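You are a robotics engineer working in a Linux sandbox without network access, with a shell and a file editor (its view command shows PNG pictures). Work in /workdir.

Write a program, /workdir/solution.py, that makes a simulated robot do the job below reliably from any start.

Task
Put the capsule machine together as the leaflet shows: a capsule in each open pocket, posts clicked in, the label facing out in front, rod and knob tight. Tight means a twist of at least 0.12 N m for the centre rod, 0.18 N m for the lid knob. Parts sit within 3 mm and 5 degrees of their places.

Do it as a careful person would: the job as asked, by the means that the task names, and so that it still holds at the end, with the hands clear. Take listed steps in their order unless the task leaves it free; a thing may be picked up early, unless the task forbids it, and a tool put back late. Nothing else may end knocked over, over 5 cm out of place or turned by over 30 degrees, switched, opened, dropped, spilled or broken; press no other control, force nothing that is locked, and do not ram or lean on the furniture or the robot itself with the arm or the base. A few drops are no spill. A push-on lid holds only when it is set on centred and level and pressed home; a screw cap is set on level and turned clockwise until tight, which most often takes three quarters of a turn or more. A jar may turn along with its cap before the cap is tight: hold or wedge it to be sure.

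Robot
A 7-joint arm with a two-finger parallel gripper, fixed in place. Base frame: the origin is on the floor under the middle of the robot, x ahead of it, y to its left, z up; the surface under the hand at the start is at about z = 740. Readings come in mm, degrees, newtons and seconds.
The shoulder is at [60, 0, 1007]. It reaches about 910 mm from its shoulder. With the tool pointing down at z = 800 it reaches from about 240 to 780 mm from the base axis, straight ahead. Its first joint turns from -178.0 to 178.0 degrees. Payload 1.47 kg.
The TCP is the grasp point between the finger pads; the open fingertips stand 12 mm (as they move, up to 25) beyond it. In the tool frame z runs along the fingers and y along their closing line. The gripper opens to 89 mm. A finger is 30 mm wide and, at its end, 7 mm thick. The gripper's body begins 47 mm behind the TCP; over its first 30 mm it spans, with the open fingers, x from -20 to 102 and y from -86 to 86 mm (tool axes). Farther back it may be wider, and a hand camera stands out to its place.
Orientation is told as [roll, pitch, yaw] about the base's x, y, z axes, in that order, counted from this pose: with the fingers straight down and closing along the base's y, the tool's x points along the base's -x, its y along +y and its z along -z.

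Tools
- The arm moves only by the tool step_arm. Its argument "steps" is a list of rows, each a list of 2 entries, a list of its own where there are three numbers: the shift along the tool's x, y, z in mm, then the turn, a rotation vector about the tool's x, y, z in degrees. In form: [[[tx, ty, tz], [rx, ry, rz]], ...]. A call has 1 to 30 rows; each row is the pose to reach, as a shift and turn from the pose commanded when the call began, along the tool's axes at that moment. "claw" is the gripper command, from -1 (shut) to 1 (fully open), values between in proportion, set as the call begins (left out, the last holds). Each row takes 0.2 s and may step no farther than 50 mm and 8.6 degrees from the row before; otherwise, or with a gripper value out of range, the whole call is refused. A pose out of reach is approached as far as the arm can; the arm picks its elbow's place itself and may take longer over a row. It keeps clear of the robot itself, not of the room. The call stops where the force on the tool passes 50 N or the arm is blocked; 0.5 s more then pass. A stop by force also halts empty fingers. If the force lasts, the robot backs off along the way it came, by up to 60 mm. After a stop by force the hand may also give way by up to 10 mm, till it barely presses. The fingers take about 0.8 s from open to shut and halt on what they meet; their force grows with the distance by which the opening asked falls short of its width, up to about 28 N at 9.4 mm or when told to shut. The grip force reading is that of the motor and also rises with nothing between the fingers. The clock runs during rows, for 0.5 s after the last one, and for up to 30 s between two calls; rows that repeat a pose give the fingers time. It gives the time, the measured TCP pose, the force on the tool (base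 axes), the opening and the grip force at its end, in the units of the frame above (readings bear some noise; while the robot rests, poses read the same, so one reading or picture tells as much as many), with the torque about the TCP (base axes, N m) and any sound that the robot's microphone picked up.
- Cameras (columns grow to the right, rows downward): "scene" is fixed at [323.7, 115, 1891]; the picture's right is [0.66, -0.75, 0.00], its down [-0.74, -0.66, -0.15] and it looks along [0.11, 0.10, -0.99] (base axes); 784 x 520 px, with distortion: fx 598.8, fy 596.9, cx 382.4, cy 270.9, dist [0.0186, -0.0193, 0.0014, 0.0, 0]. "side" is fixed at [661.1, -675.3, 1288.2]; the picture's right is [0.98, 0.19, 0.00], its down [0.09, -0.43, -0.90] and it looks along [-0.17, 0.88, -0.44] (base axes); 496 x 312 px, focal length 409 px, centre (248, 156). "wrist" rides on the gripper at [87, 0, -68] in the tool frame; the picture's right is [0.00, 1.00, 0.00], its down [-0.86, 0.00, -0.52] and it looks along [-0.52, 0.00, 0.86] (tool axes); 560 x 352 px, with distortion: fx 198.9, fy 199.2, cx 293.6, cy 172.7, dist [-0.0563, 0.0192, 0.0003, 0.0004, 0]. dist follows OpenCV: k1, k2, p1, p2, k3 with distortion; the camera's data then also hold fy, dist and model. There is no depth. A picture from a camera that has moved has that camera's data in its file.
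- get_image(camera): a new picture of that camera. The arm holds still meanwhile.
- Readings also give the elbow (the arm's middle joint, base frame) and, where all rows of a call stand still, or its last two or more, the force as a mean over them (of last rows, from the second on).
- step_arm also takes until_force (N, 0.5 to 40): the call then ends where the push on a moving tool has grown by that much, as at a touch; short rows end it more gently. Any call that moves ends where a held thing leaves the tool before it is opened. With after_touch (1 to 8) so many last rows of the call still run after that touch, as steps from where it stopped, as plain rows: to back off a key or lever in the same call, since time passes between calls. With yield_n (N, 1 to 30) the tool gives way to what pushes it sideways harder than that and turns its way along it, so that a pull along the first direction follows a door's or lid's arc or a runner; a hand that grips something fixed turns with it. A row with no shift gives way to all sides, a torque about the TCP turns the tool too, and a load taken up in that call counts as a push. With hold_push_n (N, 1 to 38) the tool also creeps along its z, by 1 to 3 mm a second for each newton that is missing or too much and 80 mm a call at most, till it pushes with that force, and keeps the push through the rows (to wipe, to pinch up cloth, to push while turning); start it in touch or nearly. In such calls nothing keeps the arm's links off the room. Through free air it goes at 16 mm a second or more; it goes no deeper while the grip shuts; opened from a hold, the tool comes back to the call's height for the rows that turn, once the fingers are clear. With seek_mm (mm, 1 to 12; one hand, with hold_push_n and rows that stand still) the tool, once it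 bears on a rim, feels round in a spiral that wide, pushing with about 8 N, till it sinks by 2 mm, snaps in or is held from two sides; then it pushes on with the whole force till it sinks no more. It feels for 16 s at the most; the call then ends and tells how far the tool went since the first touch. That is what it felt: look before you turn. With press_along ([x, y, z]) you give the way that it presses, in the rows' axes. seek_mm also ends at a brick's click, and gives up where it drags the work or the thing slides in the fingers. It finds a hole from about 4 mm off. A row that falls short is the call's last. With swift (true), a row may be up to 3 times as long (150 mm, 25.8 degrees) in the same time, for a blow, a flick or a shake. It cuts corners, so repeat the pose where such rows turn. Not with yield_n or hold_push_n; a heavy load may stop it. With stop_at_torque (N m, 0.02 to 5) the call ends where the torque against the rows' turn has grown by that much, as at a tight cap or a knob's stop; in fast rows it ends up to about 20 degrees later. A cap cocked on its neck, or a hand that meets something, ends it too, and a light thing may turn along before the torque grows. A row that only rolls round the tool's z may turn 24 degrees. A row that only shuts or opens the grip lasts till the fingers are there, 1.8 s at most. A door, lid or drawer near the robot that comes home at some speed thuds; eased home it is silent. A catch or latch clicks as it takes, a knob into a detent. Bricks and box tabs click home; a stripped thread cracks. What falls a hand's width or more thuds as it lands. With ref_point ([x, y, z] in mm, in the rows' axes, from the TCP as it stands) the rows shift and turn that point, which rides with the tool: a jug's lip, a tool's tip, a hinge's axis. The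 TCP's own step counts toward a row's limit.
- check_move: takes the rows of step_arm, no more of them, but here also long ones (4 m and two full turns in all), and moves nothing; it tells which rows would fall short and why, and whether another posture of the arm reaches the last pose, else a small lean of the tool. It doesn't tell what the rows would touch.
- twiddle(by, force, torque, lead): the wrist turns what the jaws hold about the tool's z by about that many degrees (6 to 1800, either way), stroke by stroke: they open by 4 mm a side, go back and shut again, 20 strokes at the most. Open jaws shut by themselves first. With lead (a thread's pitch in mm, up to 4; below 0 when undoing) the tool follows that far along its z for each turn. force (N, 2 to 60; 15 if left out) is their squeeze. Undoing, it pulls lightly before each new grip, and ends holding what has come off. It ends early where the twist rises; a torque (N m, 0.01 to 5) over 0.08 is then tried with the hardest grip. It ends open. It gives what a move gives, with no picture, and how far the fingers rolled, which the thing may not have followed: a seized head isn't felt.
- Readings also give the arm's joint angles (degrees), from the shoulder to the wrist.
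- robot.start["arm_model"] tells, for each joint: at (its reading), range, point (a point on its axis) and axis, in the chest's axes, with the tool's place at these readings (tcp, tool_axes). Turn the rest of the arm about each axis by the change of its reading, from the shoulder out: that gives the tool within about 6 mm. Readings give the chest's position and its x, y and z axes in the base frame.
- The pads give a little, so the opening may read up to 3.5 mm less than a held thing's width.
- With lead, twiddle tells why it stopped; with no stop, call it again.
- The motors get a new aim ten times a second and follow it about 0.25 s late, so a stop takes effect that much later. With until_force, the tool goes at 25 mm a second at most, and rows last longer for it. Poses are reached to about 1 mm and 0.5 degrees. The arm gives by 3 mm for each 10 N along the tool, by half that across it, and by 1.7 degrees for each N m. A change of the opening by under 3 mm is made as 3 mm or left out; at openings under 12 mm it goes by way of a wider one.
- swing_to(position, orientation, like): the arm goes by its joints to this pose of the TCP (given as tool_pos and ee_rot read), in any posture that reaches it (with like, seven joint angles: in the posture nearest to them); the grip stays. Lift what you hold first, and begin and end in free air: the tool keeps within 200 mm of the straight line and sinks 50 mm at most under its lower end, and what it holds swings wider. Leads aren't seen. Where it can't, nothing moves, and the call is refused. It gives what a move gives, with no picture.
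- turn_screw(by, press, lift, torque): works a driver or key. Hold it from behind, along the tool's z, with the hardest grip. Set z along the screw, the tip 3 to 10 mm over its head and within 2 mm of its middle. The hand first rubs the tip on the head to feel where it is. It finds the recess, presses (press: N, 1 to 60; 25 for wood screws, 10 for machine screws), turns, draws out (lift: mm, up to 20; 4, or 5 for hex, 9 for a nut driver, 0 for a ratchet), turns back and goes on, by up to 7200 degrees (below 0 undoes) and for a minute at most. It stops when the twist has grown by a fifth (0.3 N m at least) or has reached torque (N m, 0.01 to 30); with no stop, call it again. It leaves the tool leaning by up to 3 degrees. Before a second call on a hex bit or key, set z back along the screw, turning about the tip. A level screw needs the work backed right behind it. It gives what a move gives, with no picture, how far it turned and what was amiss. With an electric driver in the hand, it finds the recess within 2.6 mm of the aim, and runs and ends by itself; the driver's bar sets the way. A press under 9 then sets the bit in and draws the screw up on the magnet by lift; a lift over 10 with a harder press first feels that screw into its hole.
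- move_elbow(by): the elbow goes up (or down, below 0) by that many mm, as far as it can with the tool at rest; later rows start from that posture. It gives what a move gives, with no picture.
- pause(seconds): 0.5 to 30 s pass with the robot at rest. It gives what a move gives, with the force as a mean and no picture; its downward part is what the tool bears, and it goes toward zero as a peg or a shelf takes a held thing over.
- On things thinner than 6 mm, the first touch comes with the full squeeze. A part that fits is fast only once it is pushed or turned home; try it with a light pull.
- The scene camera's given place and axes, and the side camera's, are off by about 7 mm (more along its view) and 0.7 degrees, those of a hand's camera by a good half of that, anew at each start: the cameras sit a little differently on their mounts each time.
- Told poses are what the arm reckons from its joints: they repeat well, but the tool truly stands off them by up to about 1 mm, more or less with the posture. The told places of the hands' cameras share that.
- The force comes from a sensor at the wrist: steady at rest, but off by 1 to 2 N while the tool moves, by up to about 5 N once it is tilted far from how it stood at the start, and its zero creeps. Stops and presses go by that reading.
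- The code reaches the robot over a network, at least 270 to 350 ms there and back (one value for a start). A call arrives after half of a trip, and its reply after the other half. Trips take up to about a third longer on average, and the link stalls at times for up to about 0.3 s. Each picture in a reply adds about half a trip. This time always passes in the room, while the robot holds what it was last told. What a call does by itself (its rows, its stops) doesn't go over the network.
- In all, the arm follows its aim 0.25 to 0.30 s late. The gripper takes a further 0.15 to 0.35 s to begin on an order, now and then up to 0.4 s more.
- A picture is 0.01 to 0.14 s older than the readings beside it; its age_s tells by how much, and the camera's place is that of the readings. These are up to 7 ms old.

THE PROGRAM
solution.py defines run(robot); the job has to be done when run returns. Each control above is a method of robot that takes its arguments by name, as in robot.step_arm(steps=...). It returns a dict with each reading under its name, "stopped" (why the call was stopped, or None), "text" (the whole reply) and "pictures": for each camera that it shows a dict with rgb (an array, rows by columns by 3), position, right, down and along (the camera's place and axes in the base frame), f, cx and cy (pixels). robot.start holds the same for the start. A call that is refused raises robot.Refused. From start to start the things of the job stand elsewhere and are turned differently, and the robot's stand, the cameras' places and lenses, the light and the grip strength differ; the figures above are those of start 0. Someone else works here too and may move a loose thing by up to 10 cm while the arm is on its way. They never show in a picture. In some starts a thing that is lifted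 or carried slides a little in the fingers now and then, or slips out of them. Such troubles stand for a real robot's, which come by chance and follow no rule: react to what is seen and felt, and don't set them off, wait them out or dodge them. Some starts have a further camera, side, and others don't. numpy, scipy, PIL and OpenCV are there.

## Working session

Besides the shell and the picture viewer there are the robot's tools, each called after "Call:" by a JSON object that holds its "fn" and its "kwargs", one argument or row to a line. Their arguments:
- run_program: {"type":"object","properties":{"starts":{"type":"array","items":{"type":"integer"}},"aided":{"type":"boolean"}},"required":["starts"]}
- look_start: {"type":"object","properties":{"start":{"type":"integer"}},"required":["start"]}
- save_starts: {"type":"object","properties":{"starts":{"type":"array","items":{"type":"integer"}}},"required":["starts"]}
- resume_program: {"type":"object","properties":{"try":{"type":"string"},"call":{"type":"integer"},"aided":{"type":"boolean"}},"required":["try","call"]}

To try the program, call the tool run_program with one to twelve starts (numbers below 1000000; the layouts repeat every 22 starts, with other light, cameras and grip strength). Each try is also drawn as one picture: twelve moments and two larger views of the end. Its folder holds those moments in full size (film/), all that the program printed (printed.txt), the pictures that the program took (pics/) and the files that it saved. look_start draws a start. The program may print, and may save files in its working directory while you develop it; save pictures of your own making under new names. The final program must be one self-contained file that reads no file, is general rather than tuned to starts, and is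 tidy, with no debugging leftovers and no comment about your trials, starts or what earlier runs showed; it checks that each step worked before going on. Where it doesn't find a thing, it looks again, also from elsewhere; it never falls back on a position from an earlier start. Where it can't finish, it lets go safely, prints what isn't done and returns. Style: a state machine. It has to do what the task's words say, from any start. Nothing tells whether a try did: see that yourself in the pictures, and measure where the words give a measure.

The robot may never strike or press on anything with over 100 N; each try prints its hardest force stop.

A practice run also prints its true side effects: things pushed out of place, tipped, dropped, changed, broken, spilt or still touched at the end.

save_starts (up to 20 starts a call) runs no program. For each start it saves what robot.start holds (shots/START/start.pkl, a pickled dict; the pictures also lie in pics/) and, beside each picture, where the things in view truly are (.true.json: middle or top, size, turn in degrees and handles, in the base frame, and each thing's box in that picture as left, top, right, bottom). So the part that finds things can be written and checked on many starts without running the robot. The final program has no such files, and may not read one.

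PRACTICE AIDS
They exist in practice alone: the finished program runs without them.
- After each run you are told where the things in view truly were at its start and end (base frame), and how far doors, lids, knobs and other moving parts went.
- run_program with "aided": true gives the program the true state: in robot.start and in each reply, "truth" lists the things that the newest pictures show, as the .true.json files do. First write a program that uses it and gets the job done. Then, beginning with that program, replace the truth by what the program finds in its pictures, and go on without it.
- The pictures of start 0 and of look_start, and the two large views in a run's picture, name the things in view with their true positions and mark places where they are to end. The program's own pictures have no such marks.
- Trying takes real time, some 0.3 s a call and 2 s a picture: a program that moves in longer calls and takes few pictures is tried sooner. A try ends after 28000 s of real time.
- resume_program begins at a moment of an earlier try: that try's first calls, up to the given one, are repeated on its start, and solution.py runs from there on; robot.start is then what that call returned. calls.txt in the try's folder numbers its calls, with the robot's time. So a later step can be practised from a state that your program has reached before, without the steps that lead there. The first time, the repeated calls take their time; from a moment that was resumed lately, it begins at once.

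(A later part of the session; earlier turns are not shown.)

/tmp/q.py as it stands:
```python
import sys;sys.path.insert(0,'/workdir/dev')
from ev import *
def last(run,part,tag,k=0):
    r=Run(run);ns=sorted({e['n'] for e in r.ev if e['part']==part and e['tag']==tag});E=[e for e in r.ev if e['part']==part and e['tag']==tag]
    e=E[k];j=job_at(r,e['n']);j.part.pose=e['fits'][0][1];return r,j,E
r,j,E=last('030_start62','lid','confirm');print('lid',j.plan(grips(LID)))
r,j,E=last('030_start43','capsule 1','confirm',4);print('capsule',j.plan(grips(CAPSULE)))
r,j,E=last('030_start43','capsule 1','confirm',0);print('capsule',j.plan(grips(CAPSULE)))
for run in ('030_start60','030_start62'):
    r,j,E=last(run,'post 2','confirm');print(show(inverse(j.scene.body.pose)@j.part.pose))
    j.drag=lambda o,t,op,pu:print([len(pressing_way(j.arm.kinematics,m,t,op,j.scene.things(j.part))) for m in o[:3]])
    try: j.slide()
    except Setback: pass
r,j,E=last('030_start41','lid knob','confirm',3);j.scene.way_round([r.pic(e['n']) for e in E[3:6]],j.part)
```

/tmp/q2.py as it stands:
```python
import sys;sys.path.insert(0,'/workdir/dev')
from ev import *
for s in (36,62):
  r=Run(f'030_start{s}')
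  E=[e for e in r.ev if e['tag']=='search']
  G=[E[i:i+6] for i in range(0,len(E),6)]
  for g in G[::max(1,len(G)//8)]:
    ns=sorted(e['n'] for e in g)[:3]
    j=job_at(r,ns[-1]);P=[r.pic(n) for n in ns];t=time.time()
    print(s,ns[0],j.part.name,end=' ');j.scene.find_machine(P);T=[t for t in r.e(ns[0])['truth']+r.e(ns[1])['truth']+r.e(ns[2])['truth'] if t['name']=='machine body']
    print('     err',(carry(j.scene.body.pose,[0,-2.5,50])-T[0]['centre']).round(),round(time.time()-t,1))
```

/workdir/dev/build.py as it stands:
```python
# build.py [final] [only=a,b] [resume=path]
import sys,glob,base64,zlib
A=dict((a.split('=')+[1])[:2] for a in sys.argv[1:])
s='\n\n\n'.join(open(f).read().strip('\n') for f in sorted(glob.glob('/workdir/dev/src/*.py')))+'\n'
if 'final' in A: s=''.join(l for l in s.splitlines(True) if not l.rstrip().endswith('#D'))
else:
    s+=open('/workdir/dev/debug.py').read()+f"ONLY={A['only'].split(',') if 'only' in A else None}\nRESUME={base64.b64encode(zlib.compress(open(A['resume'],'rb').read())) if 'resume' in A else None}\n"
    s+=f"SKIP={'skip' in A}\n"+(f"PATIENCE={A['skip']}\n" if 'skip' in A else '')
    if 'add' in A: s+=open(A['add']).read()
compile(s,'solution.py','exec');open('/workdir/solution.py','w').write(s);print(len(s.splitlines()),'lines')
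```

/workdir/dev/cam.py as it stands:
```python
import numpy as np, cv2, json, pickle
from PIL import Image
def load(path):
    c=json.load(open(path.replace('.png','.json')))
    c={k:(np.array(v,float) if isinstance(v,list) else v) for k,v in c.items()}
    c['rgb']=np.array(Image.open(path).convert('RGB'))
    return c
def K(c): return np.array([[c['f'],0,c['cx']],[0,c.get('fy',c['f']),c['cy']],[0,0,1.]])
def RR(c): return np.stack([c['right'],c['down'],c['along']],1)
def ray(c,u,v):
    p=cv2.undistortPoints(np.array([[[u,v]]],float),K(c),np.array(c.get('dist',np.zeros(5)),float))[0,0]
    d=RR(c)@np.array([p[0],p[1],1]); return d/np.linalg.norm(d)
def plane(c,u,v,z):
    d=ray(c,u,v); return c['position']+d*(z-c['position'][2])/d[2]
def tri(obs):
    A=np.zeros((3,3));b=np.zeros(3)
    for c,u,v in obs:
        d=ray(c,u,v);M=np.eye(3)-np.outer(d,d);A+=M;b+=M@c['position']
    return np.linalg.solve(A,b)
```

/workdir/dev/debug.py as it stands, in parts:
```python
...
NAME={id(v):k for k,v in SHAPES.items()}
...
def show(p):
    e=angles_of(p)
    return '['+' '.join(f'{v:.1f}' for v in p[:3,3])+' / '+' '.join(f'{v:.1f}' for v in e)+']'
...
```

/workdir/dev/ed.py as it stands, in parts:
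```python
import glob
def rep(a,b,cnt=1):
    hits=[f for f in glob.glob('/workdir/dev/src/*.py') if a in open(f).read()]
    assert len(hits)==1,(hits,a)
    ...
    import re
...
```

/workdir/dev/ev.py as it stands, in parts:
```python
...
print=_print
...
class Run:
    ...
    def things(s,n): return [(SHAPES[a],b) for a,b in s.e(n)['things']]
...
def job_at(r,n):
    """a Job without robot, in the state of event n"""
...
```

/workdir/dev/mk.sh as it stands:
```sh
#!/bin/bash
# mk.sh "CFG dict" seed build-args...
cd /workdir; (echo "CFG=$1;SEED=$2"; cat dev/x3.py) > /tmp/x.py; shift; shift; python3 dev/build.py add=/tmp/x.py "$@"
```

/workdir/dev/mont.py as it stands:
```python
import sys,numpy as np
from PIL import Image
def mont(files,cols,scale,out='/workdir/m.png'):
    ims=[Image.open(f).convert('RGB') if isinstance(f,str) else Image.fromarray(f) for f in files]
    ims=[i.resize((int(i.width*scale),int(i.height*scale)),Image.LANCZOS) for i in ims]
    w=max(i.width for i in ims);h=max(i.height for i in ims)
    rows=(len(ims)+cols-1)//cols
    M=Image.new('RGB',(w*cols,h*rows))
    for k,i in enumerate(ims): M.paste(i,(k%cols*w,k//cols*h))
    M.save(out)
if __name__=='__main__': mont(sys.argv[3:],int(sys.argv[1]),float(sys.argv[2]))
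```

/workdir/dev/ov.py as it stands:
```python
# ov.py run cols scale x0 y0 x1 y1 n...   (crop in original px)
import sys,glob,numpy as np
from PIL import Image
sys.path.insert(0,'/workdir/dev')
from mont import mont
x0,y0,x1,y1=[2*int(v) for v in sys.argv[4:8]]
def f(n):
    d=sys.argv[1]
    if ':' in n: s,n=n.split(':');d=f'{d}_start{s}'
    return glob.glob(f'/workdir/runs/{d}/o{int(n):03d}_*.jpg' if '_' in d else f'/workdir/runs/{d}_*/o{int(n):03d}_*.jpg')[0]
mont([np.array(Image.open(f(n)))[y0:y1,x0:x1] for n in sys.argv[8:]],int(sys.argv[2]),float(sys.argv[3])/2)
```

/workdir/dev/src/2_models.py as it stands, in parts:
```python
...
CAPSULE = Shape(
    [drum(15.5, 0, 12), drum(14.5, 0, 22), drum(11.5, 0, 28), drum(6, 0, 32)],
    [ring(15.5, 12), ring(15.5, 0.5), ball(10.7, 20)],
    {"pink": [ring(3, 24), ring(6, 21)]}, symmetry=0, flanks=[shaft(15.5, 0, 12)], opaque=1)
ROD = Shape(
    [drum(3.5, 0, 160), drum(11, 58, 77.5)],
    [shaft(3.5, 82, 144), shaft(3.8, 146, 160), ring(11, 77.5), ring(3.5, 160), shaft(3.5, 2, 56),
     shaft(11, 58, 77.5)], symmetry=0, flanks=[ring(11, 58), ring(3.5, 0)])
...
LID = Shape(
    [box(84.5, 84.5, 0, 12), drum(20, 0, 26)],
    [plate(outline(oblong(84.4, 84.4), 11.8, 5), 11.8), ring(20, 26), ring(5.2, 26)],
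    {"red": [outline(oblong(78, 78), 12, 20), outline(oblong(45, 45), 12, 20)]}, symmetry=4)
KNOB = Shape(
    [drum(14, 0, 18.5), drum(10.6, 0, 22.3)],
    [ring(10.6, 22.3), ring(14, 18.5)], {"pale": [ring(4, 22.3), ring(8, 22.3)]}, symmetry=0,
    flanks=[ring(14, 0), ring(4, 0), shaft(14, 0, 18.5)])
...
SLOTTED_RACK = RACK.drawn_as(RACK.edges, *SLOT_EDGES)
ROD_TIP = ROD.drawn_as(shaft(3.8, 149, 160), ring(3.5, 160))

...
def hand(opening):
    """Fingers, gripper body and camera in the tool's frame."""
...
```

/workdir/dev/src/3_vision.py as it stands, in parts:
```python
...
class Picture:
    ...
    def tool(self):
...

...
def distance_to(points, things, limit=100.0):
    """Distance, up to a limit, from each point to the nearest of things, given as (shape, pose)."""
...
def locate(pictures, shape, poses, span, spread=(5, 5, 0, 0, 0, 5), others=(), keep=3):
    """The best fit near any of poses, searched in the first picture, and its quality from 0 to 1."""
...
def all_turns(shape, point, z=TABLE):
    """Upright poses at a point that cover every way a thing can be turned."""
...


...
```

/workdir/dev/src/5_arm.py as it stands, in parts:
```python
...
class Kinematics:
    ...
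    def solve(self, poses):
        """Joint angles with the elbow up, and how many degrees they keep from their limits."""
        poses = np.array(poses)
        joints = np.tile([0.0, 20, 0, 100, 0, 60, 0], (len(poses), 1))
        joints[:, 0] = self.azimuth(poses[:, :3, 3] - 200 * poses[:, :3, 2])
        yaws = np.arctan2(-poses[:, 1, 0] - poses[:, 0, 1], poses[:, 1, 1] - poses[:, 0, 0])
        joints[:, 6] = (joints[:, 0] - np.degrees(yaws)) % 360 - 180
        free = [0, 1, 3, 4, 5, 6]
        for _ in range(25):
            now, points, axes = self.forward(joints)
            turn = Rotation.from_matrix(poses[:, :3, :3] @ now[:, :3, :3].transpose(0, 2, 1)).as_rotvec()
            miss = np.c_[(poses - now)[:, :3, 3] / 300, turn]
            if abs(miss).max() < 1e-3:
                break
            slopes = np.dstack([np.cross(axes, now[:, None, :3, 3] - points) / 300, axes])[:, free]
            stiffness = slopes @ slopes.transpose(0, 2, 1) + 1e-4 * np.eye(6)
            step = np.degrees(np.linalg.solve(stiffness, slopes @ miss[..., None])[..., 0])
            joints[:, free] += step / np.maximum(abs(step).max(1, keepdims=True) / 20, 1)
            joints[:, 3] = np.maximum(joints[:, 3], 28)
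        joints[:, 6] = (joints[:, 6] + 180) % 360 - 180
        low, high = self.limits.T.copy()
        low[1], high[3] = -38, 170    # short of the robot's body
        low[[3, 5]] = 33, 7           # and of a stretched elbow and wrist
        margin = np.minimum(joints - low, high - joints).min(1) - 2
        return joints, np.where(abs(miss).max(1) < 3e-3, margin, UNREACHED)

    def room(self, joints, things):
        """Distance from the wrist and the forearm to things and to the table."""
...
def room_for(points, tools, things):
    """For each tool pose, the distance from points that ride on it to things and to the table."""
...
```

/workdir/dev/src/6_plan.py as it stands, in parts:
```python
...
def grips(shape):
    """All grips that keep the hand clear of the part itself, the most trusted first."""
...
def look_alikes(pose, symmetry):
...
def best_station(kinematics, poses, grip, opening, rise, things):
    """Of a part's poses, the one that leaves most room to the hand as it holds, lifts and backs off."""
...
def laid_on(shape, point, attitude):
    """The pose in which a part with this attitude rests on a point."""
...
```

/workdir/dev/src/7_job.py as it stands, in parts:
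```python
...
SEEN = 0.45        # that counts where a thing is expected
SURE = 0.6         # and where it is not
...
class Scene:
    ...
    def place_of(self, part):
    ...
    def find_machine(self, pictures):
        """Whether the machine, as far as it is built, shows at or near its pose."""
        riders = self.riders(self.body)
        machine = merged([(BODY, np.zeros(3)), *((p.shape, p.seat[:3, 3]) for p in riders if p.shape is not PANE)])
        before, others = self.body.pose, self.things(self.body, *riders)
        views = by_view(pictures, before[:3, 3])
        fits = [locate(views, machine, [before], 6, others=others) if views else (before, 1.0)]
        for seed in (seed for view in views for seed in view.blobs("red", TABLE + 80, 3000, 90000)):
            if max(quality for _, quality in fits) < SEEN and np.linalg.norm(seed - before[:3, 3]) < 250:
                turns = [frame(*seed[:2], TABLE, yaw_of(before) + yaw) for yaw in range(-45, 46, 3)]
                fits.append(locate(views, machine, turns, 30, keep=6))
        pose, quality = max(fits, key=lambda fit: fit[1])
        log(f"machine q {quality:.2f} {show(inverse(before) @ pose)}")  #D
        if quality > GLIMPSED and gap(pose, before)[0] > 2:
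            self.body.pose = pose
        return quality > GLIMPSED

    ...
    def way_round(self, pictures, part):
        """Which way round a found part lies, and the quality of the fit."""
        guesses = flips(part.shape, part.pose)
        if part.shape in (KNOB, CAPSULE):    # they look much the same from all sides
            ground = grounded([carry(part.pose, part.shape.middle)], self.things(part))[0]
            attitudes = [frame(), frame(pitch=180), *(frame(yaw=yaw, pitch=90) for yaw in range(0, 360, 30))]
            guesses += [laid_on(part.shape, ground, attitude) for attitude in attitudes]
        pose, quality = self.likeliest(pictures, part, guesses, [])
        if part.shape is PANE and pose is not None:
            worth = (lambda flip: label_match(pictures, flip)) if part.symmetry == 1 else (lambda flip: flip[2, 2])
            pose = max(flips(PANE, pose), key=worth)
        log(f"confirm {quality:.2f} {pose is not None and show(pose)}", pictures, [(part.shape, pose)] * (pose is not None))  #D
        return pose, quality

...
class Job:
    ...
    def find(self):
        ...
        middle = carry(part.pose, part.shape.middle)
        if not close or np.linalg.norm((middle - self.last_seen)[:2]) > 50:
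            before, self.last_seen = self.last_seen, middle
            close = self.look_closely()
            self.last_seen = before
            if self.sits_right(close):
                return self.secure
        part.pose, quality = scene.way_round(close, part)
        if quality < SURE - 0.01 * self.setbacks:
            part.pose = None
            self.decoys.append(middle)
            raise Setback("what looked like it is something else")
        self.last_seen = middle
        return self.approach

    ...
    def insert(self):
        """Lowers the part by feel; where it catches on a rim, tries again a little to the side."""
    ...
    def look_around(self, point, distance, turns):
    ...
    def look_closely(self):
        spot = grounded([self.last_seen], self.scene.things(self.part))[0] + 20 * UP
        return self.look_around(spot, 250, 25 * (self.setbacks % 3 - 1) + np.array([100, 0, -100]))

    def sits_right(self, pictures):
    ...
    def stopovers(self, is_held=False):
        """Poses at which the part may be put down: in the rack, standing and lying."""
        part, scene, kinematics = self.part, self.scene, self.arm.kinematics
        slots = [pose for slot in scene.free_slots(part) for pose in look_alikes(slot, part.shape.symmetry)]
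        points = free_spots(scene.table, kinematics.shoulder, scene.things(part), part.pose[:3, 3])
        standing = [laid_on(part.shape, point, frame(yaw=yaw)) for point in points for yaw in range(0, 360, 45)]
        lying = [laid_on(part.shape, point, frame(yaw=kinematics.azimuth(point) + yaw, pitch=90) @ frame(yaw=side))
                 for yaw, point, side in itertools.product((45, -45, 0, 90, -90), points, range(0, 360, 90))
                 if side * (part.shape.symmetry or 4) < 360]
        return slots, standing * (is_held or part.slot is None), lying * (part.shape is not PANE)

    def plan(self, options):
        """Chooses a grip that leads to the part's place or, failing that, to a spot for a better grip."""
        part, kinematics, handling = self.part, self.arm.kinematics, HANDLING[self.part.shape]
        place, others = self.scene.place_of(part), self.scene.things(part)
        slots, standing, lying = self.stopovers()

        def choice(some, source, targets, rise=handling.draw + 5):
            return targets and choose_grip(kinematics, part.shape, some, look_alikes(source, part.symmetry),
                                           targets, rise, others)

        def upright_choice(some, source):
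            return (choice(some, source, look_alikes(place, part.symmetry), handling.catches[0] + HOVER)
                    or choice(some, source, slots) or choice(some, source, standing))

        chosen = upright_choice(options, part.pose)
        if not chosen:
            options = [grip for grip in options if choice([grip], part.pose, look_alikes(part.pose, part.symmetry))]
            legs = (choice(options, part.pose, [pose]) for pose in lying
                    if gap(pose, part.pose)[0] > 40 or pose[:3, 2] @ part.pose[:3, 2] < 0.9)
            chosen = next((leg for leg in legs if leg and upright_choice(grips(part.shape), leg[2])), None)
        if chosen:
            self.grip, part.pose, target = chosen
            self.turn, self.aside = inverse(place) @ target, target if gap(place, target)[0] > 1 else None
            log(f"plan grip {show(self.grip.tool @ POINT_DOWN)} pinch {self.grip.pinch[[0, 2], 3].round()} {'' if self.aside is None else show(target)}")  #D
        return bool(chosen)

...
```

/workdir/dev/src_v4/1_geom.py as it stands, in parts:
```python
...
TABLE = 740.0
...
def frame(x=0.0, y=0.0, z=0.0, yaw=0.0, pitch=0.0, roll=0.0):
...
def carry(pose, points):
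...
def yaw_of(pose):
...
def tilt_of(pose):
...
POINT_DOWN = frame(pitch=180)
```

```bash
cd /workdir; cat > /tmp/e.py <<'E'
import sys;sys.path.insert(0,'/workdir/dev')
from ed import *
rep('''                turns = [frame(*seed[:2], TABLE, yaw_of(before) + yaw) for yaw in range(-45, 46, 3)]
                fits.append(locate(views, machine, turns, 30, keep=6))
''','''                fits.append(locate(views, machine, all_turns(machine, seed), 30, keep=6))
''')
E
python3 /tmp/e.py; sed -i 's/for s in (36,62)/for s in (36,)/' /tmp/q2.py; python3 /tmp/q2.py | paste - - | tail -7
cat > /tmp/q4.py <<'E'
import sys;sys.path.insert(0,'/workdir/dev')
from ev import *
def last(run,part,tag,k=0):
    r=Run(run);E=[e for e in r.ev if e['part']==part and e['tag']==tag]
    e=E[k];j=job_at(r,e['n']);j.part.pose=e['fits'][0][1];return r,j,E
r,j,E=last('030_start62','lid','confirm');K=j.arm.kinematics;oth=j.scene.things(j.part);place=j.scene.place_of(j.part)
print(show(j.part.pose),show(place),K.shoulder,K.limits.T)
for g in grips(LID):
    a=best_station(K,look_alikes(j.part.pose,2),g,g.wide,25,oth)[0];b=best_station(K,look_alikes(place,2),g,g.loose,54,oth)[0]
    tools=np.array(look_alikes(j.part.pose,2))@g.tool;m=K.solve(tools)[1].max()
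    if m>-10: print(show(g.tool@POINT_DOWN),round(a,1),round(b,1),round(m,1),g.depth)
r,j,E=last('030_start43','capsule 1','confirm',0);K=j.arm.kinematics;oth=j.scene.things(j.part);st=j.stopovers()[1]
print(show(j.part.pose),tilt_of(j.part.pose))
for g in grips(CAPSULE):
    a=best_station(K,look_alikes(j.part.pose,0),g,g.wide,25,oth)[0];b=best_station(K,st,g,g.loose,30,oth)[0]
    if a>-99 or b>-99: print(show(g.tool@POINT_DOWN),g.pinch[[0,2],3].round(),round(a,1),round(b,1))
E
python3 /tmp/q4.py | head -90
```

```text
36 570 front pane machine q 0.20 [103.3 1.1 0.0 / 0.0 0.0 114.0]	     err [ 10. 107.   0.] 20.3
36 637 front pane machine q 0.20 [104.2 1.5 0.0 / 0.0 0.0 116.3]	     err [ 10. 107.   0.] 20.6
36 751 plain pane 1 machine q 0.78 [102.7 -24.5 0.0 / 0.0 0.0 78.5]	     err [-0.  0.  0.] 5.1
36 826 plain pane 1 machine q 0.16 [160.9 -64.9 0.0 / 0.0 0.0 -108.3]	     err [ 24. 184.  -4.] 10.1
36 1084 plain pane 2 machine q 0.41 [181.5 -109.1 0.0 / 0.0 0.0 76.7]	     err [-0.  8.  0.] 9.9
36 1161 plain pane 2 machine q 0.39 [180.2 -108.9 0.0 / 0.0 0.0 76.8]	     err [-0.  9.  0.] 10.4
36 1235 plain pane 3 machine q 0.72 [189.5 -111.0 0.0 / 0.0 0.0 77.0]	     err [-1. -0.  0.] 10.4
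[920.9 115.2 740.0 / 0.0 0.0 46.2] [566.0 350.8 933.0 / 0.0 0.0 -39.3] [  60.      0.11 1006.8 ] [[-175. -116. -175.   -3. -175.  -95. -175.]
 [ 175.  118.  175.  181.  175.  178.  175.]]
[-5.2 3.8 41.1 / 0.0 45.0 144.0] -inf 11.5 3.7 22.96947881552846
[-6.5 4.7 40.5 / 0.0 50.0 144.0] -inf 11.4 -3.3 23.933410909794624
[-7.7 5.6 39.6 / -0.0 55.0 144.0] -inf 11.4 -9.8 24.796707367170203
[409.8 -517.7 759.0 / 122.8 -76.1 -95.1] 97.48225613301153
[-0.0 0.0 38.2 / 0.0 -0.0 0.0] [ 0. 15.] -inf 12.0
[-0.0 0.0 27.7 / 0.0 -0.0 0.0] [ 0. 12.] -inf 8.6
[-0.0 0.0 30.7 / 0.0 -0.0 0.0] [ 0. 12.] -inf 10.6
[-3.0 0.0 30.3 / 0.0 -15.0 0.0] [ 0. 12.] -inf 8.2
[3.0 0.0 30.3 / 0.0 15.0 0.0] [ 0. 12.] -inf 8.3
[-0.0 0.0 25.7 / 0.0 -0.0 0.0] [ 0. 18.] -inf 4.0
[-0.0 0.0 29.7 / 0.0 -0.0 0.0] [ 0. 18.] -inf 10.0
[-0.0 0.0 33.7 / 0.0 -0.0 0.0] [ 0. 18.] -inf 12.0
[-0.0 0.0 36.7 / 0.0 -0.0 0.0] [ 0. 18.] -inf 12.0
[-4.6 0.0 29.1 / 0.0 -15.0 0.0] [ 0. 18.] -inf 5.3
[4.6 0.0 29.1 / 0.0 15.0 0.0] [ 0. 18.] -inf 5.3
[-4.6 0.0 33.1 / 0.0 -15.0 0.0] [ 0. 18.] -inf 10.1
[4.6 0.0 33.1 / 0.0 15.0 0.0] [ 0. 18.] -inf 10.1
[-4.6 0.0 36.1 / 0.0 -15.0 0.0] [ 0. 18.] -inf 11.8
[4.6 0.0 36.1 / 0.0 15.0 0.0] [ 0. 18.] -inf 11.9
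[-8.8 0.0 31.3 / 0.0 -30.0 0.0] [ 0. 18.] -inf 8.0
[8.8 0.0 31.3 / 0.0 30.0 0.0] [ 0. 18.] -inf 7.8
[-8.9 0.0 34.4 / 0.0 -30.0 0.0] [ 0. 18.] -inf 10.0
[8.9 0.0 34.4 / 0.0 30.0 0.0] [ 0. 18.] -inf 9.8
[-9.0 0.0 26.7 / 0.0 -0.0 0.0] [-9. 19.] -inf 8.0
[9.0 0.0 26.7 / 0.0 -0.0 0.0] [ 9. 19.] -inf 8.0
[-9.0 0.0 30.7 / 0.0 -0.0 0.0] [-9. 19.] -inf 10.6
[9.0 0.0 30.7 / 0.0 -0.0 0.0] [ 9. 19.] -inf 10.6
[-9.0 0.0 34.7 / 0.0 -0.0 0.0] [-9. 19.] -inf 12.0
[9.0 0.0 34.7 / 0.0 -0.0 0.0] [ 9. 19.] -inf 12.0
[-9.0 0.0 37.7 / 0.0 -0.0 0.0] [-9. 19.] -inf 12.0
[9.0 0.0 37.7 / 0.0 -0.0 0.0] [ 9. 19.] -inf 12.0
[-12.5 0.0 20.5 / 0.0 -45.0 0.0] [ 0. 18.] 6.7 -inf
[-12.5 0.0 24.5 / 0.0 -45.0 0.0] [ 0. 18.] 4.6 -inf
[-12.5 0.0 28.5 / 0.0 -45.0 0.0] [ 0. 18.] 2.5 -inf
[12.5 0.0 31.5 / 0.0 45.0 0.0] [ 0. 18.] -inf 8.4
[-11.7 0.0 8.0 / 0.0 -90.0 0.0] [ 0. 12.] 8.3 -inf
[11.7 0.0 8.0 / -0.0 90.0 0.0] [ 0. 12.] 8.3 -inf
[-11.7 0.0 12.0 / 0.0 -90.0 0.0] [ 0. 12.] 8.0 -inf
[11.7 0.0 12.0 / -0.0 90.0 0.0] [ 0. 12.] 8.0 -inf
[-11.7 0.0 16.0 / 0.0 -90.0 0.0] [ 0. 12.] 7.6 -inf
[11.7 0.0 16.0 / -0.0 90.0 0.0] [ 0. 12.] 7.6 -inf
[-11.7 0.0 19.0 / 0.0 -90.0 0.0] [ 0. 12.] 6.4 -inf
[11.7 0.0 19.0 / -0.0 90.0 0.0] [ 0. 12.] 6.4 -inf
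[3.9 0.0 28.4 / 0.0 -15.0 0.0] [ 9. 19.] -inf 2.5
[-3.9 0.0 28.4 / 0.0 15.0 0.0] [-9. 19.] -inf 2.5
[3.9 0.0 32.4 / 0.0 -15.0 0.0] [ 9. 19.] -inf 9.6
[-3.9 0.0 32.4 / 0.0 15.0 0.0] [-9. 19.] -inf 9.7
[-13.5 0.0 31.7 / 0.0 -15.0 0.0] [-9. 19.] -inf 9.1
[3.9 0.0 36.4 / 0.0 -15.0 0.0] [ 9. 19.] -inf 11.8
[-3.9 0.0 36.4 / 0.0 15.0 0.0] [-9. 19.] -inf 11.9
[13.5 0.0 31.7 / 0.0 15.0 0.0] [ 9. 19.] -inf 9.2
[-13.5 0.0 34.8 / 0.0 -15.0 0.0] [-9. 19.] -inf 11.1
[3.8 0.0 39.4 / 0.0 -15.0 0.0] [ 9. 19.] -inf 11.8
[-3.8 0.0 39.4 / 0.0 15.0 0.0] [-9. 19.] -inf 11.9
[13.5 0.0 34.8 / 0.0 15.0 0.0] [ 9. 19.] -inf 11.2
[-15.3 0.0 16.8 / 0.0 -60.0 0.0] [ 0. 18.] 8.3 -inf
[-15.3 0.0 20.8 / 0.0 -60.0 0.0] [ 0. 18.] 7.9 -inf
[-15.3 0.0 24.8 / 0.0 -60.0 0.0] [ 0. 18.] 7.6 -inf
[-15.4 0.0 27.9 / 0.0 -60.0 0.0] [ 0. 18.] 6.9 -inf
[15.4 0.0 27.9 / 0.0 60.0 0.0] [ 0. 18.] -inf 7.7
[-11.3 0.0 5.0 / 180.0 -75.0 180.0] [ 0. 12.] 8.4 -inf
[11.3 0.0 5.0 / 180.0 75.0 180.0] [ 0. 12.] 8.2 -inf
[-11.3 0.0 9.0 / 180.0 -75.0 180.0] [ 0. 12.] 8.0 -inf
[11.3 0.0 9.0 / 180.0 75.0 180.0] [ 0. 12.] 7.9 -inf
[-11.3 0.0 13.0 / 180.0 -75.0 180.0] [ 0. 12.] 7.7 -inf
[11.3 0.0 13.0 / 180.0 75.0 180.0] [ 0. 12.] 7.5 -inf
[-11.3 0.0 16.0 / 180.0 -75.0 180.0] [ 0. 12.] 6.4 -inf
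[11.3 0.0 16.0 / 180.0 75.0 180.0] [ 0. 12.] 6.3 -inf
[-17.1 0.0 19.7 / 0.0 -30.0 0.0] [-9. 19.] 7.5 -inf
[-17.1 0.0 23.7 / 0.0 -30.0 0.0] [-9. 19.] 4.5 -inf
[-1.5 0.0 32.7 / 0.0 -30.0 0.0] [ 9. 19.] -inf 8.9
[1.5 0.0 32.7 / 0.0 30.0 0.0] [-9. 19.] -inf 8.7
[-17.1 0.0 27.7 / 0.0 -30.0 0.0] [-9. 19.] 2.7 -inf
[-1.5 0.0 36.7 / 0.0 -30.0 0.0] [ 9. 19.] -inf 11.6
[1.5 0.0 36.7 / 0.0 30.0 0.0] [-9. 19.] -inf 11.4
[-17.2 0.0 30.7 / 0.0 -30.0 0.0] [-9. 19.] 1.0 6.9
[-1.6 0.0 39.7 / 0.0 -30.0 0.0] [ 9. 19.] -inf 11.7
[1.6 0.0 39.7 / 0.0 30.0 0.0] [-9. 19.] -inf 11.5
[17.2 0.0 30.7 / 0.0 30.0 0.0] [ 9. 19.] -inf 6.8
[-17.1 0.0 12.6 / 0.0 -75.0 0.0] [ 0. 18.] 10.0 -inf
[17.1 0.0 12.6 / 0.0 75.0 0.0] [ 0. 18.] 10.2 -inf
[-17.1 0.0 16.6 / 0.0 -75.0 0.0] [ 0. 18.] 9.6 -inf
[17.1 0.0 16.6 / 0.0 75.0 0.0] [ 0. 18.] 9.8 -inf
[-17.1 0.0 20.6 / 0.0 -75.0 0.0] [ 0. 18.] 9.3 -inf
[17.1 0.0 20.6 / 0.0 75.0 0.0] [ 0. 18.] 9.5 -inf
[-17.1 0.0 23.6 / 0.0 -75.0 0.0] [ 0. 18.] 9.0 -inf
[17.1 0.0 23.6 / 0.0 75.0 0.0] [ 0. 18.] 9.2 -inf
[-19.6 0.0 14.8 / 0.0 -45.0 0.0] [-9. 19.] 11.3 -inf
```

```bash
cd /workdir; cat > /tmp/q4.py <<'E'
import sys;sys.path.insert(0,'/workdir/dev')
from ev import *
def last(run,part,tag,k=0):
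    r=Run(run);E=[e for e in r.ev if e['part']==part and e['tag']==tag]
    e=E[k];j=job_at(r,e['n']);j.part.pose=e['fits'][0][1];return r,j,E
r,j,E=last('030_start62','lid','confirm');K=j.arm.kinematics;oth=j.scene.things(j.part);place=j.scene.place_of(j.part)
for g in grips(LID):
  for pose in look_alikes(j.part.pose,2):
    t=pose@g.tool;m=K.solve([t])[1].max()
    if m>-5:
        path=[frame(z=k*25)@t for k in(0,.5,1)]+[t@frame(z=-k*(g.depth+20)) for k in(.3,.6,1)]
        q,mm=K.solve(path);print(show(g.tool@POINT_DOWN),mm,K.room(q,oth),room_for(hand(g.wide).skin,path,oth));print(q)
        print([(NAME[id(s)],show(p),room_for(hand(g.wide).skin,path[:1],[(s,p)])[0].round(1),K.room(q[:1],[(s,p)])[0].round()) for s,p in oth if K.room(q[:1],[(s,p)])[0]<30 or distance_to(carry(t,hand(g.wide).skin),[(s,p)]).min()<5])
E
python3 /tmp/q4.py; grep -n -A12 "=== lid$" runs/030_start62/log.txt | cut -c1-150; python3 dev/ov.py 030_start62 2 1 0 0 560 352 673 679
```

```text
[-5.2 3.8 41.1 / 0.0 45.0 144.0] [ 3.8   6.05  7.11  2.88  0.38 -2.01] [45. 45. 45. 45. 45. 45.] [14.97 27.47 35.   24.09 33.2  35.  ]
[[  7.64  80.59   0.    38.8    6.76  15.75  -8.34]
 [  7.63  78.26   0.    41.05   6.73  15.83  -8.31]
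 [  7.62  76.18   0.    42.84   6.64  16.11  -8.22]
 [  7.79  74.43   0.    48.85   8.39  11.88  -9.93]
 [  7.94  69.82   0.    55.96   9.96   9.38 -11.45]
 [  8.15  64.7    0.    63.49  12.14   6.99 -13.52]]
[]
[-6.5 4.7 40.5 / 0.0 50.0 144.0] [-3.34 -3.15 -2.82 -6.29 -8.19 -9.73] [45. 45. 45. 45. 45. 45.] [14.84 27.34 35.   23.31 31.78 35.  ]
[[  8.42  78.62   0.    45.9   14.15   5.66 -15.25]
 [  8.39  76.43   0.    47.91  13.91   5.85 -15.02]
 [  8.34  74.4    0.    49.6   13.49   6.18 -14.62]
 [  9.02  73.47   0.    53.99  19.86   2.71 -20.61]
 [  9.75  69.34   0.    59.94  26.79   0.81 -27.1 ]
 [ 10.8   64.67   0.    65.91  37.31  -0.73 -36.93]]
[]
258:668@1534 === lid
259-668@1534 SETBACK
260-lid: there is no way to grip it
261-683@1568 search 1.00 [920.9 115.2 740.0 / 0.0 0.0 46.2]
262-683@1568 confirm 1.00 [920.9 115.2 740.0 / 0.0 0.0 46.2]
263-683@1568 SETBACK
264-lid: there is no way to grip it
265-695@1598 search 0.99 [920.9 115.4 740.0 / 0.0 0.0 46.3]
266-695@1598 confirm 0.99 [920.9 115.4 740.0 / 0.0 0.0 46.3]
267-695@1598 SETBACK
268-lid: there is no way to grip it
269-708@1632 search 0.99 [921.0 115.5 740.0 / 0.0 0.0 46.3]
270-708@1632 confirm 0.99 [921.0 115.5 740.0 / 0.0 0.0 46.3]
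```

View /workdir/m.png

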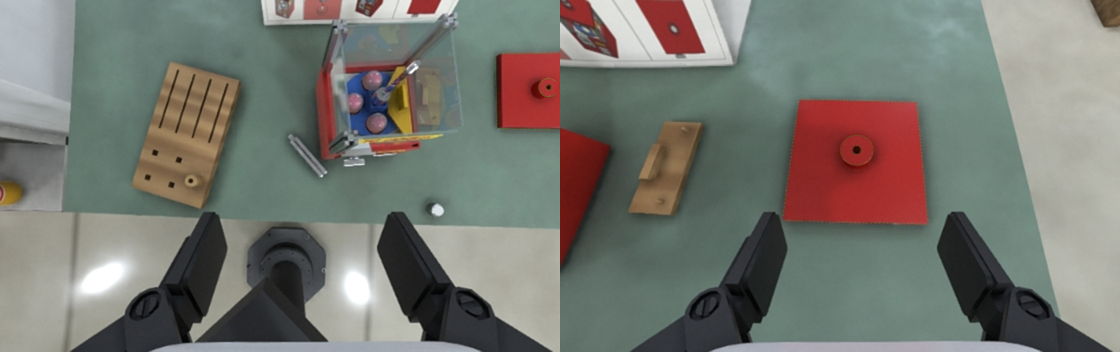

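```bash
cd /workdir; cat > /tmp/e.py <<'E'
import sys;sys.path.insert(0,'/workdir/dev')
from ed import *
rep("low[[3, 5]] = 33, 7           #","low[[3, 5]] = 33, 2           #")
rep("if quality < SURE - 0.01 * self.setbacks:","if quality < max(SURE - 0.03 * len(self.decoys), SEEN):")
rep('''        return self.look_around(spot, 250, 25 * (self.setbacks % 3 - 1) + np.array([100, 0, -100]))
''','''        distance = 190 if self.part.shape in SQUAT and self.setbacks % 2 == 0 else 250
        return self.look_around(spot, distance, 25 * (self.setbacks % 3 - 1) + np.array([100, 0, -100]))
''')
rep("if part.shape in (KNOB, CAPSULE):    # they look much the same from all sides","if part.shape in SQUAT:")
rep('''ROD_TIP = ROD''','''SQUAT = (CAPSULE, KNOB)    # these look much the same from all sides, and right themselves from a lean
ROD_TIP = ROD''')
rep('''        lying = [laid_on(part.shape, point, frame(yaw=kinematics''','''        leaning = [laid_on(part.shape, point, frame(yaw=yaw, pitch=25))
                   for point in points for yaw in range(0, 360, 30) if part.shape in SQUAT]
        lying = [laid_on(part.shape, point, frame(yaw=kinematics''')
rep("return slots, standing * (is_held or part.slot is None), lying","return slots, standing * (is_held or part.slot is None), leaning, lying")
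rep("in the rack, standing and lying.","in the rack, standing, leaning and lying.")
rep("slots, standing, lying = self.stopovers()","slots, standing, leaning, lying = self.stopovers()")
rep("or choice(some, source, slots) or choice(some, source, standing))","or choice(some, source, slots) or choice(some, source, standing) or choice(some, source, leaning))")
E
python3 /tmp/e.py; sed -i 's/frame(yaw=yaw, pitch=25))/frame(yaw=yaw, pitch=pitch))/; s/for point in points for yaw in range(0, 360, 30) if part.shape in SQUAT\]/for point in points for yaw in range(0, 360, 45) for pitch in (25, -25) if part.shape in SQUAT]/' dev/src/7_job.py; time python3 /tmp/q.py; cat dev/t3.py | head -30
```

```text
plan grip [-5.2 3.8 41.1 / 0.0 45.0 144.0] pinch [-9. 18.] 
lid True
plan grip [17.7 0.0 19.0 / -0.0 90.0 0.0] pinch [ 0. 18.] [535.8 405.6 746.6 / 0.0 -25.0 135.0]
capsule True
plan grip [15.8 0.0 32.5 / 0.0 75.0 0.0] pinch [-9. 19.] [314.2 -697.8 740.0 / 0.0 0.0 45.0]
capsule True
[-156.7 60.4 10.3 / -90.7 -2.4 -68.8]
[7, 7, 0]
[-144.1 -24.0 10.6 / -91.1 10.6 -143.1]
[7, 7, 7]
confirm 0.57 [641.7 292.9 752.4 / -0.0 86.1 -27.8]
# offline planner feasibility on all layouts
import glob,sys,json,time,pickle
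exec('\n'.join(open(f).read() for f in sorted(glob.glob('src/[1-6]*.py'))))
from truth import things as TT
def log(s): global LAST; LAST=s
show=lambda p:""
NM={'machine body':BODY,'machine lid':LID,'capsule wheel':WHEEL,'deck plate':DECK,'brush plate':BRUSH,'coin drawer':DRAWER,'toy capsule':CAPSULE,'coin mechanism':MECHANISM}
OFF={BODY:(0,-2.5,50),MECHANISM:(0,-6.3,29)}
for s in map(int,sys.argv[1:]):
    t0=time.time();T=TT(s);K=Kinematics(pickle.load(open(f'../shots/{s}/start.pkl','rb')))
    W={}
    for t in T:
        if t['name'] in NM:
            sh=NM[t['name']];W.setdefault(sh,[]).append(frame(*t['centre'],t['yaw'],-t['tilt'])@inverse(frame(*OFF.get(sh,(0,0,sh.height/2)))))
        if t['name']=='front pane': rack=frame(*t['centre'][:2],740,t['yaw'])@frame(-62.5,60)
    body=W[BODY][0]
    parts=[('dr',DRAWER,W[DRAWER][0],frame(-32,-12,10)),('me',MECHANISM,W[MECHANISM][0],frame(-30,-72.6,42)),('de',DECK,W[DECK][0],frame(z=94)),('wh',WHEEL,W[WHEEL][0],frame(z=99)),('br',BRUSH,W[BRUSH][0],frame(38,0,99))]
    parts+=[('c',CAPSULE,c,frame(*p,99)) for c,p in zip(W[CAPSULE],POCKETS[1:])]+[('rod',ROD,rack@frame(-87.4,-58,8),frame(z=69))]
    parts+=[('po',POST,rack@frame(*c,10),frame(*p,88)) for c,p in zip(oblong(27.5,27.5,-84.9,22.5),SOCKETS)]
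    parts+=[('pa',PANE,rack@frame(62.5,y,8),frame(yaw=a)@frame(0,-71,100)) for y,a in zip((-57,-19,19,57),(0,90,180,270))]+[('lid',LID,W[LID][0],frame(z=194))]
    out=f'{s}'
    for i,(n,sh,pose,pl) in enumerate(parts):
        th=[(BODY,body),(RACK,rack)]+[(p[1],body@p[3]) for p in parts[:i]]+[(p[1],p[2]) for p in parts[i+1:]]
        sym=1 if n=='pa' and parts[i-1][0]=='po' else 2 if sh is LID else sh.symmetry
        r=choose_grip(K,sh,grips(sh),look_alikes(pose,sym),look_alikes(body@pl,sym),HANDLING[sh].catches[0]+16,th)
        w=LAST.split()
        if r is None: out+=f' {n}:NONE'
        elif n!="c" and (float(w[2])<14 or r[0].cost>5.5): out+=f' {n}:{w[2]}/t{tilt_of(r[0].tool@POINT_DOWN):.0f}/c{r[0].cost:.0f}/a{r[0].pinch[0,3]:.0f}/y{yaw_of(inverse(body)@r[2]):.0f}'
    print(out,f'({time.time()-t0:.0f}s)')
real	0m40.660s
user	0m40.542s
sys	0m0.120s
```

```bash
cd /workdir; bash dev/mk.sh "{'pane':(.7,['rise','transit']),'post':(.7,['rise','transit'])}" 1 "only=deck,post,pane" skip=10; python3 -c "import solution"
```

```text
2397 lines
```

Call:
{"fn": "run_program", "kwargs": {
  "starts": [100,101,102,103,104,105,106,107,108,109,110,111],
  "aided": true
}}

```text
start 100: the program ran to its end; ended at 2087 s after 856 calls; force stops 0; side effects: none; picture: runs/031_start100/film.png
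truly, at the start (base frame, mm): machine body middle [503.0, 262.0, 790.0], turned -47.0 degrees; coin drawer middle [665.0, 338.0, 777.0], turned -43.0 degrees; coin mechanism middle [564.0, 106.0, 769.0], turned -124.0 degrees; deck plate middle [466.0, 475.0, 754.0], turned -122.0 degrees; capsule wheel middle [310.0, 345.0, 755.0], turned 113.0 degrees; brush plate middle [390.0, 134.0, 755.0], turned 51.0 degrees; toy capsule middle [605.0, -24.0, 756.0], turned -42.0 degrees; toy capsule middle [636.0, -124.0, 756.0], turned -69.0 degrees; toy capsule middle [681.0, -27.0, 756.0], turned -73.0 degrees; plain pane middle [273.0, 649.0, 797.0], turned 35.0 degrees; plain pane middle [295.0, 618.0, 797.0], turned 35.0 degrees; plain pane middle [317.0, 587.0, 797.0], turned 35.0 degrees; front pane middle [338.0, 555.0, 797.0], turned 35.0 degrees; machine lid middle [845.0, 90.0, 753.0], turned 57.0 degrees; corner post middle [177.0, 577.0, 806.0], turned -55.0 degrees; corner post middle [209.0, 532.0, 806.0], turned -55.0 degrees
truly, at the end (base frame, mm): machine body middle [503.0, 262.0, 790.0], turned -47.0 degrees; coin drawer middle [665.0, 338.0, 777.0], turned -43.0 degrees; coin mechanism middle [564.0, 106.0, 769.0], turned -124.0 degrees; deck plate middle [506.0, 264.0, 848.0], turned -47.0 degrees; capsule wheel middle [204.0, 249.0, 755.0], turned 166.0 degrees; brush plate middle [390.0, 134.0, 755.0], turned 51.0 degrees; toy capsule middle [605.0, -24.0, 756.0], turned -42.0 degrees; toy capsule middle [636.0, -124.0, 756.0], turned -69.0 degrees; toy capsule middle [681.0, -27.0, 756.0], turned -73.0 degrees; plain pane middle [453.0, 556.0, 741.0], turned 1.0 degrees; plain pane middle [557.0, 313.0, 889.0], turned 133.0 degrees; plain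 pane middle [555.0, 213.0, 889.0], turned 43.0 degrees; front pane middle [453.0, 215.0, 889.0], turned -47.0 degrees; machine lid middle [845.0, 90.0, 753.0], turned 57.0 degrees; corner post middle [606.0, 261.0, 884.0], turned -47.0 degrees; corner post middle [503.0, 164.0, 884.0], turned -137.0 degrees
front pane: it slipped out of the fingers
front pane: it lies flat and was slid along
front pane: it lies flat and was slid along
front pane: it lies flat and was slid along
front pane: it lies flat and was slid along
front pane: it lies flat and was slid along
solution.py:587: RuntimeWarning: divide by zero encountered in scalar divide
  pixel = 1 / np.linalg.norm(picture.project(middle + plane) - picture.project(middle), axis=1).max()
plain pane 1: it slipped out of the fingers
plain pane 1: it was slid into the open
plain pane 2: it slipped out of the fingers
plain pane 2: it lies flat and was slid along
plain pane 2: it lies flat and was slid along
plain pane 2: it lies flat and was slid along
plain pane 2: it lies flat and was slid along
plain pane 3: it slipped out of the fingers
plain pane 3: it lies flat and was slid along
plain pane 3: what looked like it is something else
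plain pane 3: the arm was stopped on its way: stopped in row 14: the arm was blocked (arm near the robot's bod
plain pane 3: what looked like it is something else
plain pane 3: what looked like it is something else
plain pane 3: the arm was stopped on its way: stopped in row 14: the arm was blocked (arm near the robot's bod
plain pane 3: the arm was stopped as it rose: stopped in row 3: the arm was blocked (arm near the robot's body
plain pane 3: it lies flat and was slid along
plain pane 3: the arm was stopped on its way: 
plain pane 3: the arm was stopped on its way: 
END calls 856 clock 2087 cpu 378

start 101: the program ran to its end; ended at 2768 s after 1157 calls; force stops 0; side effects: none; picture: runs/031_start101/film.png
truly, at the start (base frame, mm): machine body middle [500.0, -149.0, 790.0], turned -176.0 degrees; coin drawer middle [304.0, -182.0, 777.0], turned 76.0 degrees; coin mechanism middle [381.0, -282.0, 769.0], turned 9.0 degrees; deck plate middle [561.0, 28.0, 754.0], turned -95.0 degrees; capsule wheel middle [364.0, 21.0, 755.0], turned -98.0 degrees; brush plate middle [566.0, -265.0, 755.0], turned -95.0 degrees; toy capsule middle [266.0, -439.0, 756.0], turned -174.0 degrees; toy capsule middle [389.0, -516.0, 756.0], turned -87.0 degrees; toy capsule middle [296.0, -378.0, 756.0], turned -85.0 degrees; plain pane middle [540.0, 285.0, 797.0], turned 13.0 degrees; plain pane middle [549.0, 248.0, 797.0], turned 13.0 degrees; plain pane middle [557.0, 211.0, 797.0], turned 13.0 degrees; front pane middle [565.0, 174.0, 797.0], turned 13.0 degrees; machine lid middle [549.0, -588.0, 753.0], turned -169.0 degrees; corner post middle [424.0, 255.0, 806.0], turned -77.0 degrees; corner post middle [436.0, 201.0, 806.0], turned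 -77.0 degrees
truly, at the end (base frame, mm): machine body middle [500.0, -149.0, 790.0], turned -176.0 degrees; coin drawer middle [304.0, -182.0, 777.0], turned 76.0 degrees; coin mechanism middle [381.0, -282.0, 769.0], turned 9.0 degrees; deck plate middle [501.0, -152.0, 848.0], turned -176.0 degrees; capsule wheel middle [362.0, 20.0, 755.0], turned -100.0 degrees; brush plate middle [566.0, -265.0, 755.0], turned -95.0 degrees; toy capsule middle [266.0, -439.0, 756.0], turned -174.0 degrees; toy capsule middle [389.0, -516.0, 756.0], turned -87.0 degrees; toy capsule middle [296.0, -378.0, 756.0], turned -85.0 degrees; plain pane middle [630.0, 337.0, 807.0], turned 0.0 degrees; plain pane middle [633.0, 299.0, 807.0], turned 1.0 degrees; plain pane middle [748.0, 294.0, 741.0], turned -73.0 degrees; front pane middle [496.0, -81.0, 890.0], turned -176.0 degrees; machine lid middle [549.0, -588.0, 753.0], turned -169.0 degrees; corner post middle [434.0, -228.0, 884.0], turned -86.0 degrees; corner post middle [424.0, -86.0, 884.0], turned -176.0 degrees
post 1: it slipped out of the fingers
post 2: it slipped out of the fingers
post 3: it slipped out of the fingers
post 4: it slipped out of the fingers
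post 4: it slipped out of the fingers
post 4: it was put down for a new grip
post 4: it was put down for a new grip
front pane: it slipped out of the fingers
plain pane 1: it slipped out of the fingers
plain pane 1: it lies flat and was slid along
plain pane 1: it lies flat and was slid along
plain pane 1: it lies flat and was slid along
plain pane 1: it was slid into the open
plain pane 1: it lies flat and was slid along
plain pane 1: it was slid into the open
plain pane 1: it lies flat and was slid along
plain pane 1: it lies flat and was slid along
plain pane 1: it was slid into the open
plain pane 1: it lies flat and was slid along
plain pane 2: the fingers ran into something
plain pane 2: it lies flat and was slid along
plain pane 2: the arm was stopped as it rose: 
plain pane 2: it was slid into the open
plain pane 2: it lies flat and was slid along
plain pane 2: it was slid into the open
plain pane 2: it was slid into the open
plain pane 2: it was slid into the open
plain pane 2: it was slid into the open
plain pane 2: the arm was stopped as it came down: 
plain pane 2: the arm was stopped as it rose: stopped in row 1: the held thing left the tool; the commanded po
plain pane 3: the rack is not where it was
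plain pane 3: it is not where it was seen
plain pane 3: what looked like it is something else
plain pane 3: what looked like it is something else
plain pane 3: the fingers ran into something
plain pane 3: what looked like it is something else
plain pane 3: what looked like it is something else
plain pane 3: what looked like it is something else
plain pane 3: what looked like it is something else
plain pane 3: what looked like it is something else
plain pane 3: what looked like it is something else
END calls 1157 clock 2767 cpu 550

start 102: the program ran to its end; ended at 1995 s after 856 calls; force stops 0; side effects: none; picture: runs/031_start102/film.png
truly, at the start (base frame, mm): machine body middle [449.0, -233.0, 790.0], turned -84.0 degrees; coin drawer middle [287.0, -181.0, 777.0], turned 178.0 degrees; coin mechanism middle [381.0, -400.0, 769.0], turned 99.0 degrees; deck plate middle [537.0, -36.0, 754.0], turned -96.0 degrees; capsule wheel middle [388.0, -37.0, 755.0], turned -103.0 degrees; brush plate middle [645.0, -392.0, 755.0], turned -79.0 degrees; toy capsule middle [253.0, -466.0, 756.0], turned -93.0 degrees; toy capsule middle [271.0, -539.0, 756.0], turned -121.0 degrees; toy capsule middle [466.0, -580.0, 756.0], turned 85.0 degrees; plain pane middle [467.0, 229.0, 797.0], turned -7.0 degrees; plain pane middle [462.0, 192.0, 797.0], turned -7.0 degrees; plain pane middle [457.0, 154.0, 797.0], turned -7.0 degrees; front pane middle [452.0, 116.0, 797.0], turned -7.0 degrees; machine lid middle [608.0, -546.0, 753.0], turned 177.0 degrees; corner post middle [347.0, 240.0, 806.0], turned -97.0 degrees; corner post middle [340.0, 186.0, 806.0], turned -97.0 degrees
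truly, at the end (base frame, mm): machine body middle [449.0, -233.0, 790.0], turned -84.0 degrees; coin drawer middle [287.0, -181.0, 777.0], turned 178.0 degrees; coin mechanism middle [381.0, -400.0, 769.0], turned 99.0 degrees; deck plate middle [452.0, -233.0, 848.0], turned -84.0 degrees; capsule wheel middle [339.0, -44.0, 755.0], turned -111.0 degrees; brush plate middle [645.0, -392.0, 755.0], turned -79.0 degrees; toy capsule middle [253.0, -466.0, 756.0], turned -93.0 degrees; toy capsule middle [271.0, -539.0, 756.0], turned -121.0 degrees; toy capsule middle [466.0, -580.0, 756.0], turned 85.0 degrees; plain pane middle [460.0, -99.0, 741.0], turned -76.0 degrees; plain pane middle [522.0, -225.0, 889.0], turned -84.0 degrees; plain pane middle [614.0, -235.0, 741.0], turned -90.0 degrees; front pane middle [381.0, -241.0, 889.0], turned -84.0 degrees; machine lid middle [608.0, -546.0, 753.0], turned 177.0 degrees; corner post middle [530.0, -296.0, 884.0], turned -174.0 degrees; corner post middle [389.0, -311.0, 884.0], turned 96.0 degrees
post 1: it does not go in
post 2: it slipped out of the fingers
post 3: it slipped out of the fingers
plain pane 1: it slipped out of the fingers
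plain pane 1: it lies flat and was slid along
plain pane 1: it lies flat and was slid along
plain pane 1: it lies flat and was slid along
plain pane 1: it lies flat and was slid along
plain pane 1: it was slid into the open
plain pane 1: it was slid into the open
plain pane 1: it was slid into the open
plain pane 1: it was slid into the open
plain pane 1: it lies flat and was slid along
plain pane 1: it was slid into the open
plain pane 3: it slipped out of the fingers
plain pane 3: it lies flat and was slid along
plain pane 3: it lies flat and was slid along
plain pane 3: it lies flat and was slid along
plain pane 3: it lies flat and was slid along
plain pane 3: it lies flat and was slid along
plain pane 3: it lies flat and was slid along
plain pane 3: it lies flat and was slid along
plain pane 3: it lies flat and was slid along
plain pane 3: what looked like it is something else
plain pane 3: what looked like it is something else
END calls 856 clock 1994 cpu 316

start 103: the program ran to its end; ended at 2067 s after 950 calls; force stops 0; side effects: none; picture: runs/031_start103/film.png
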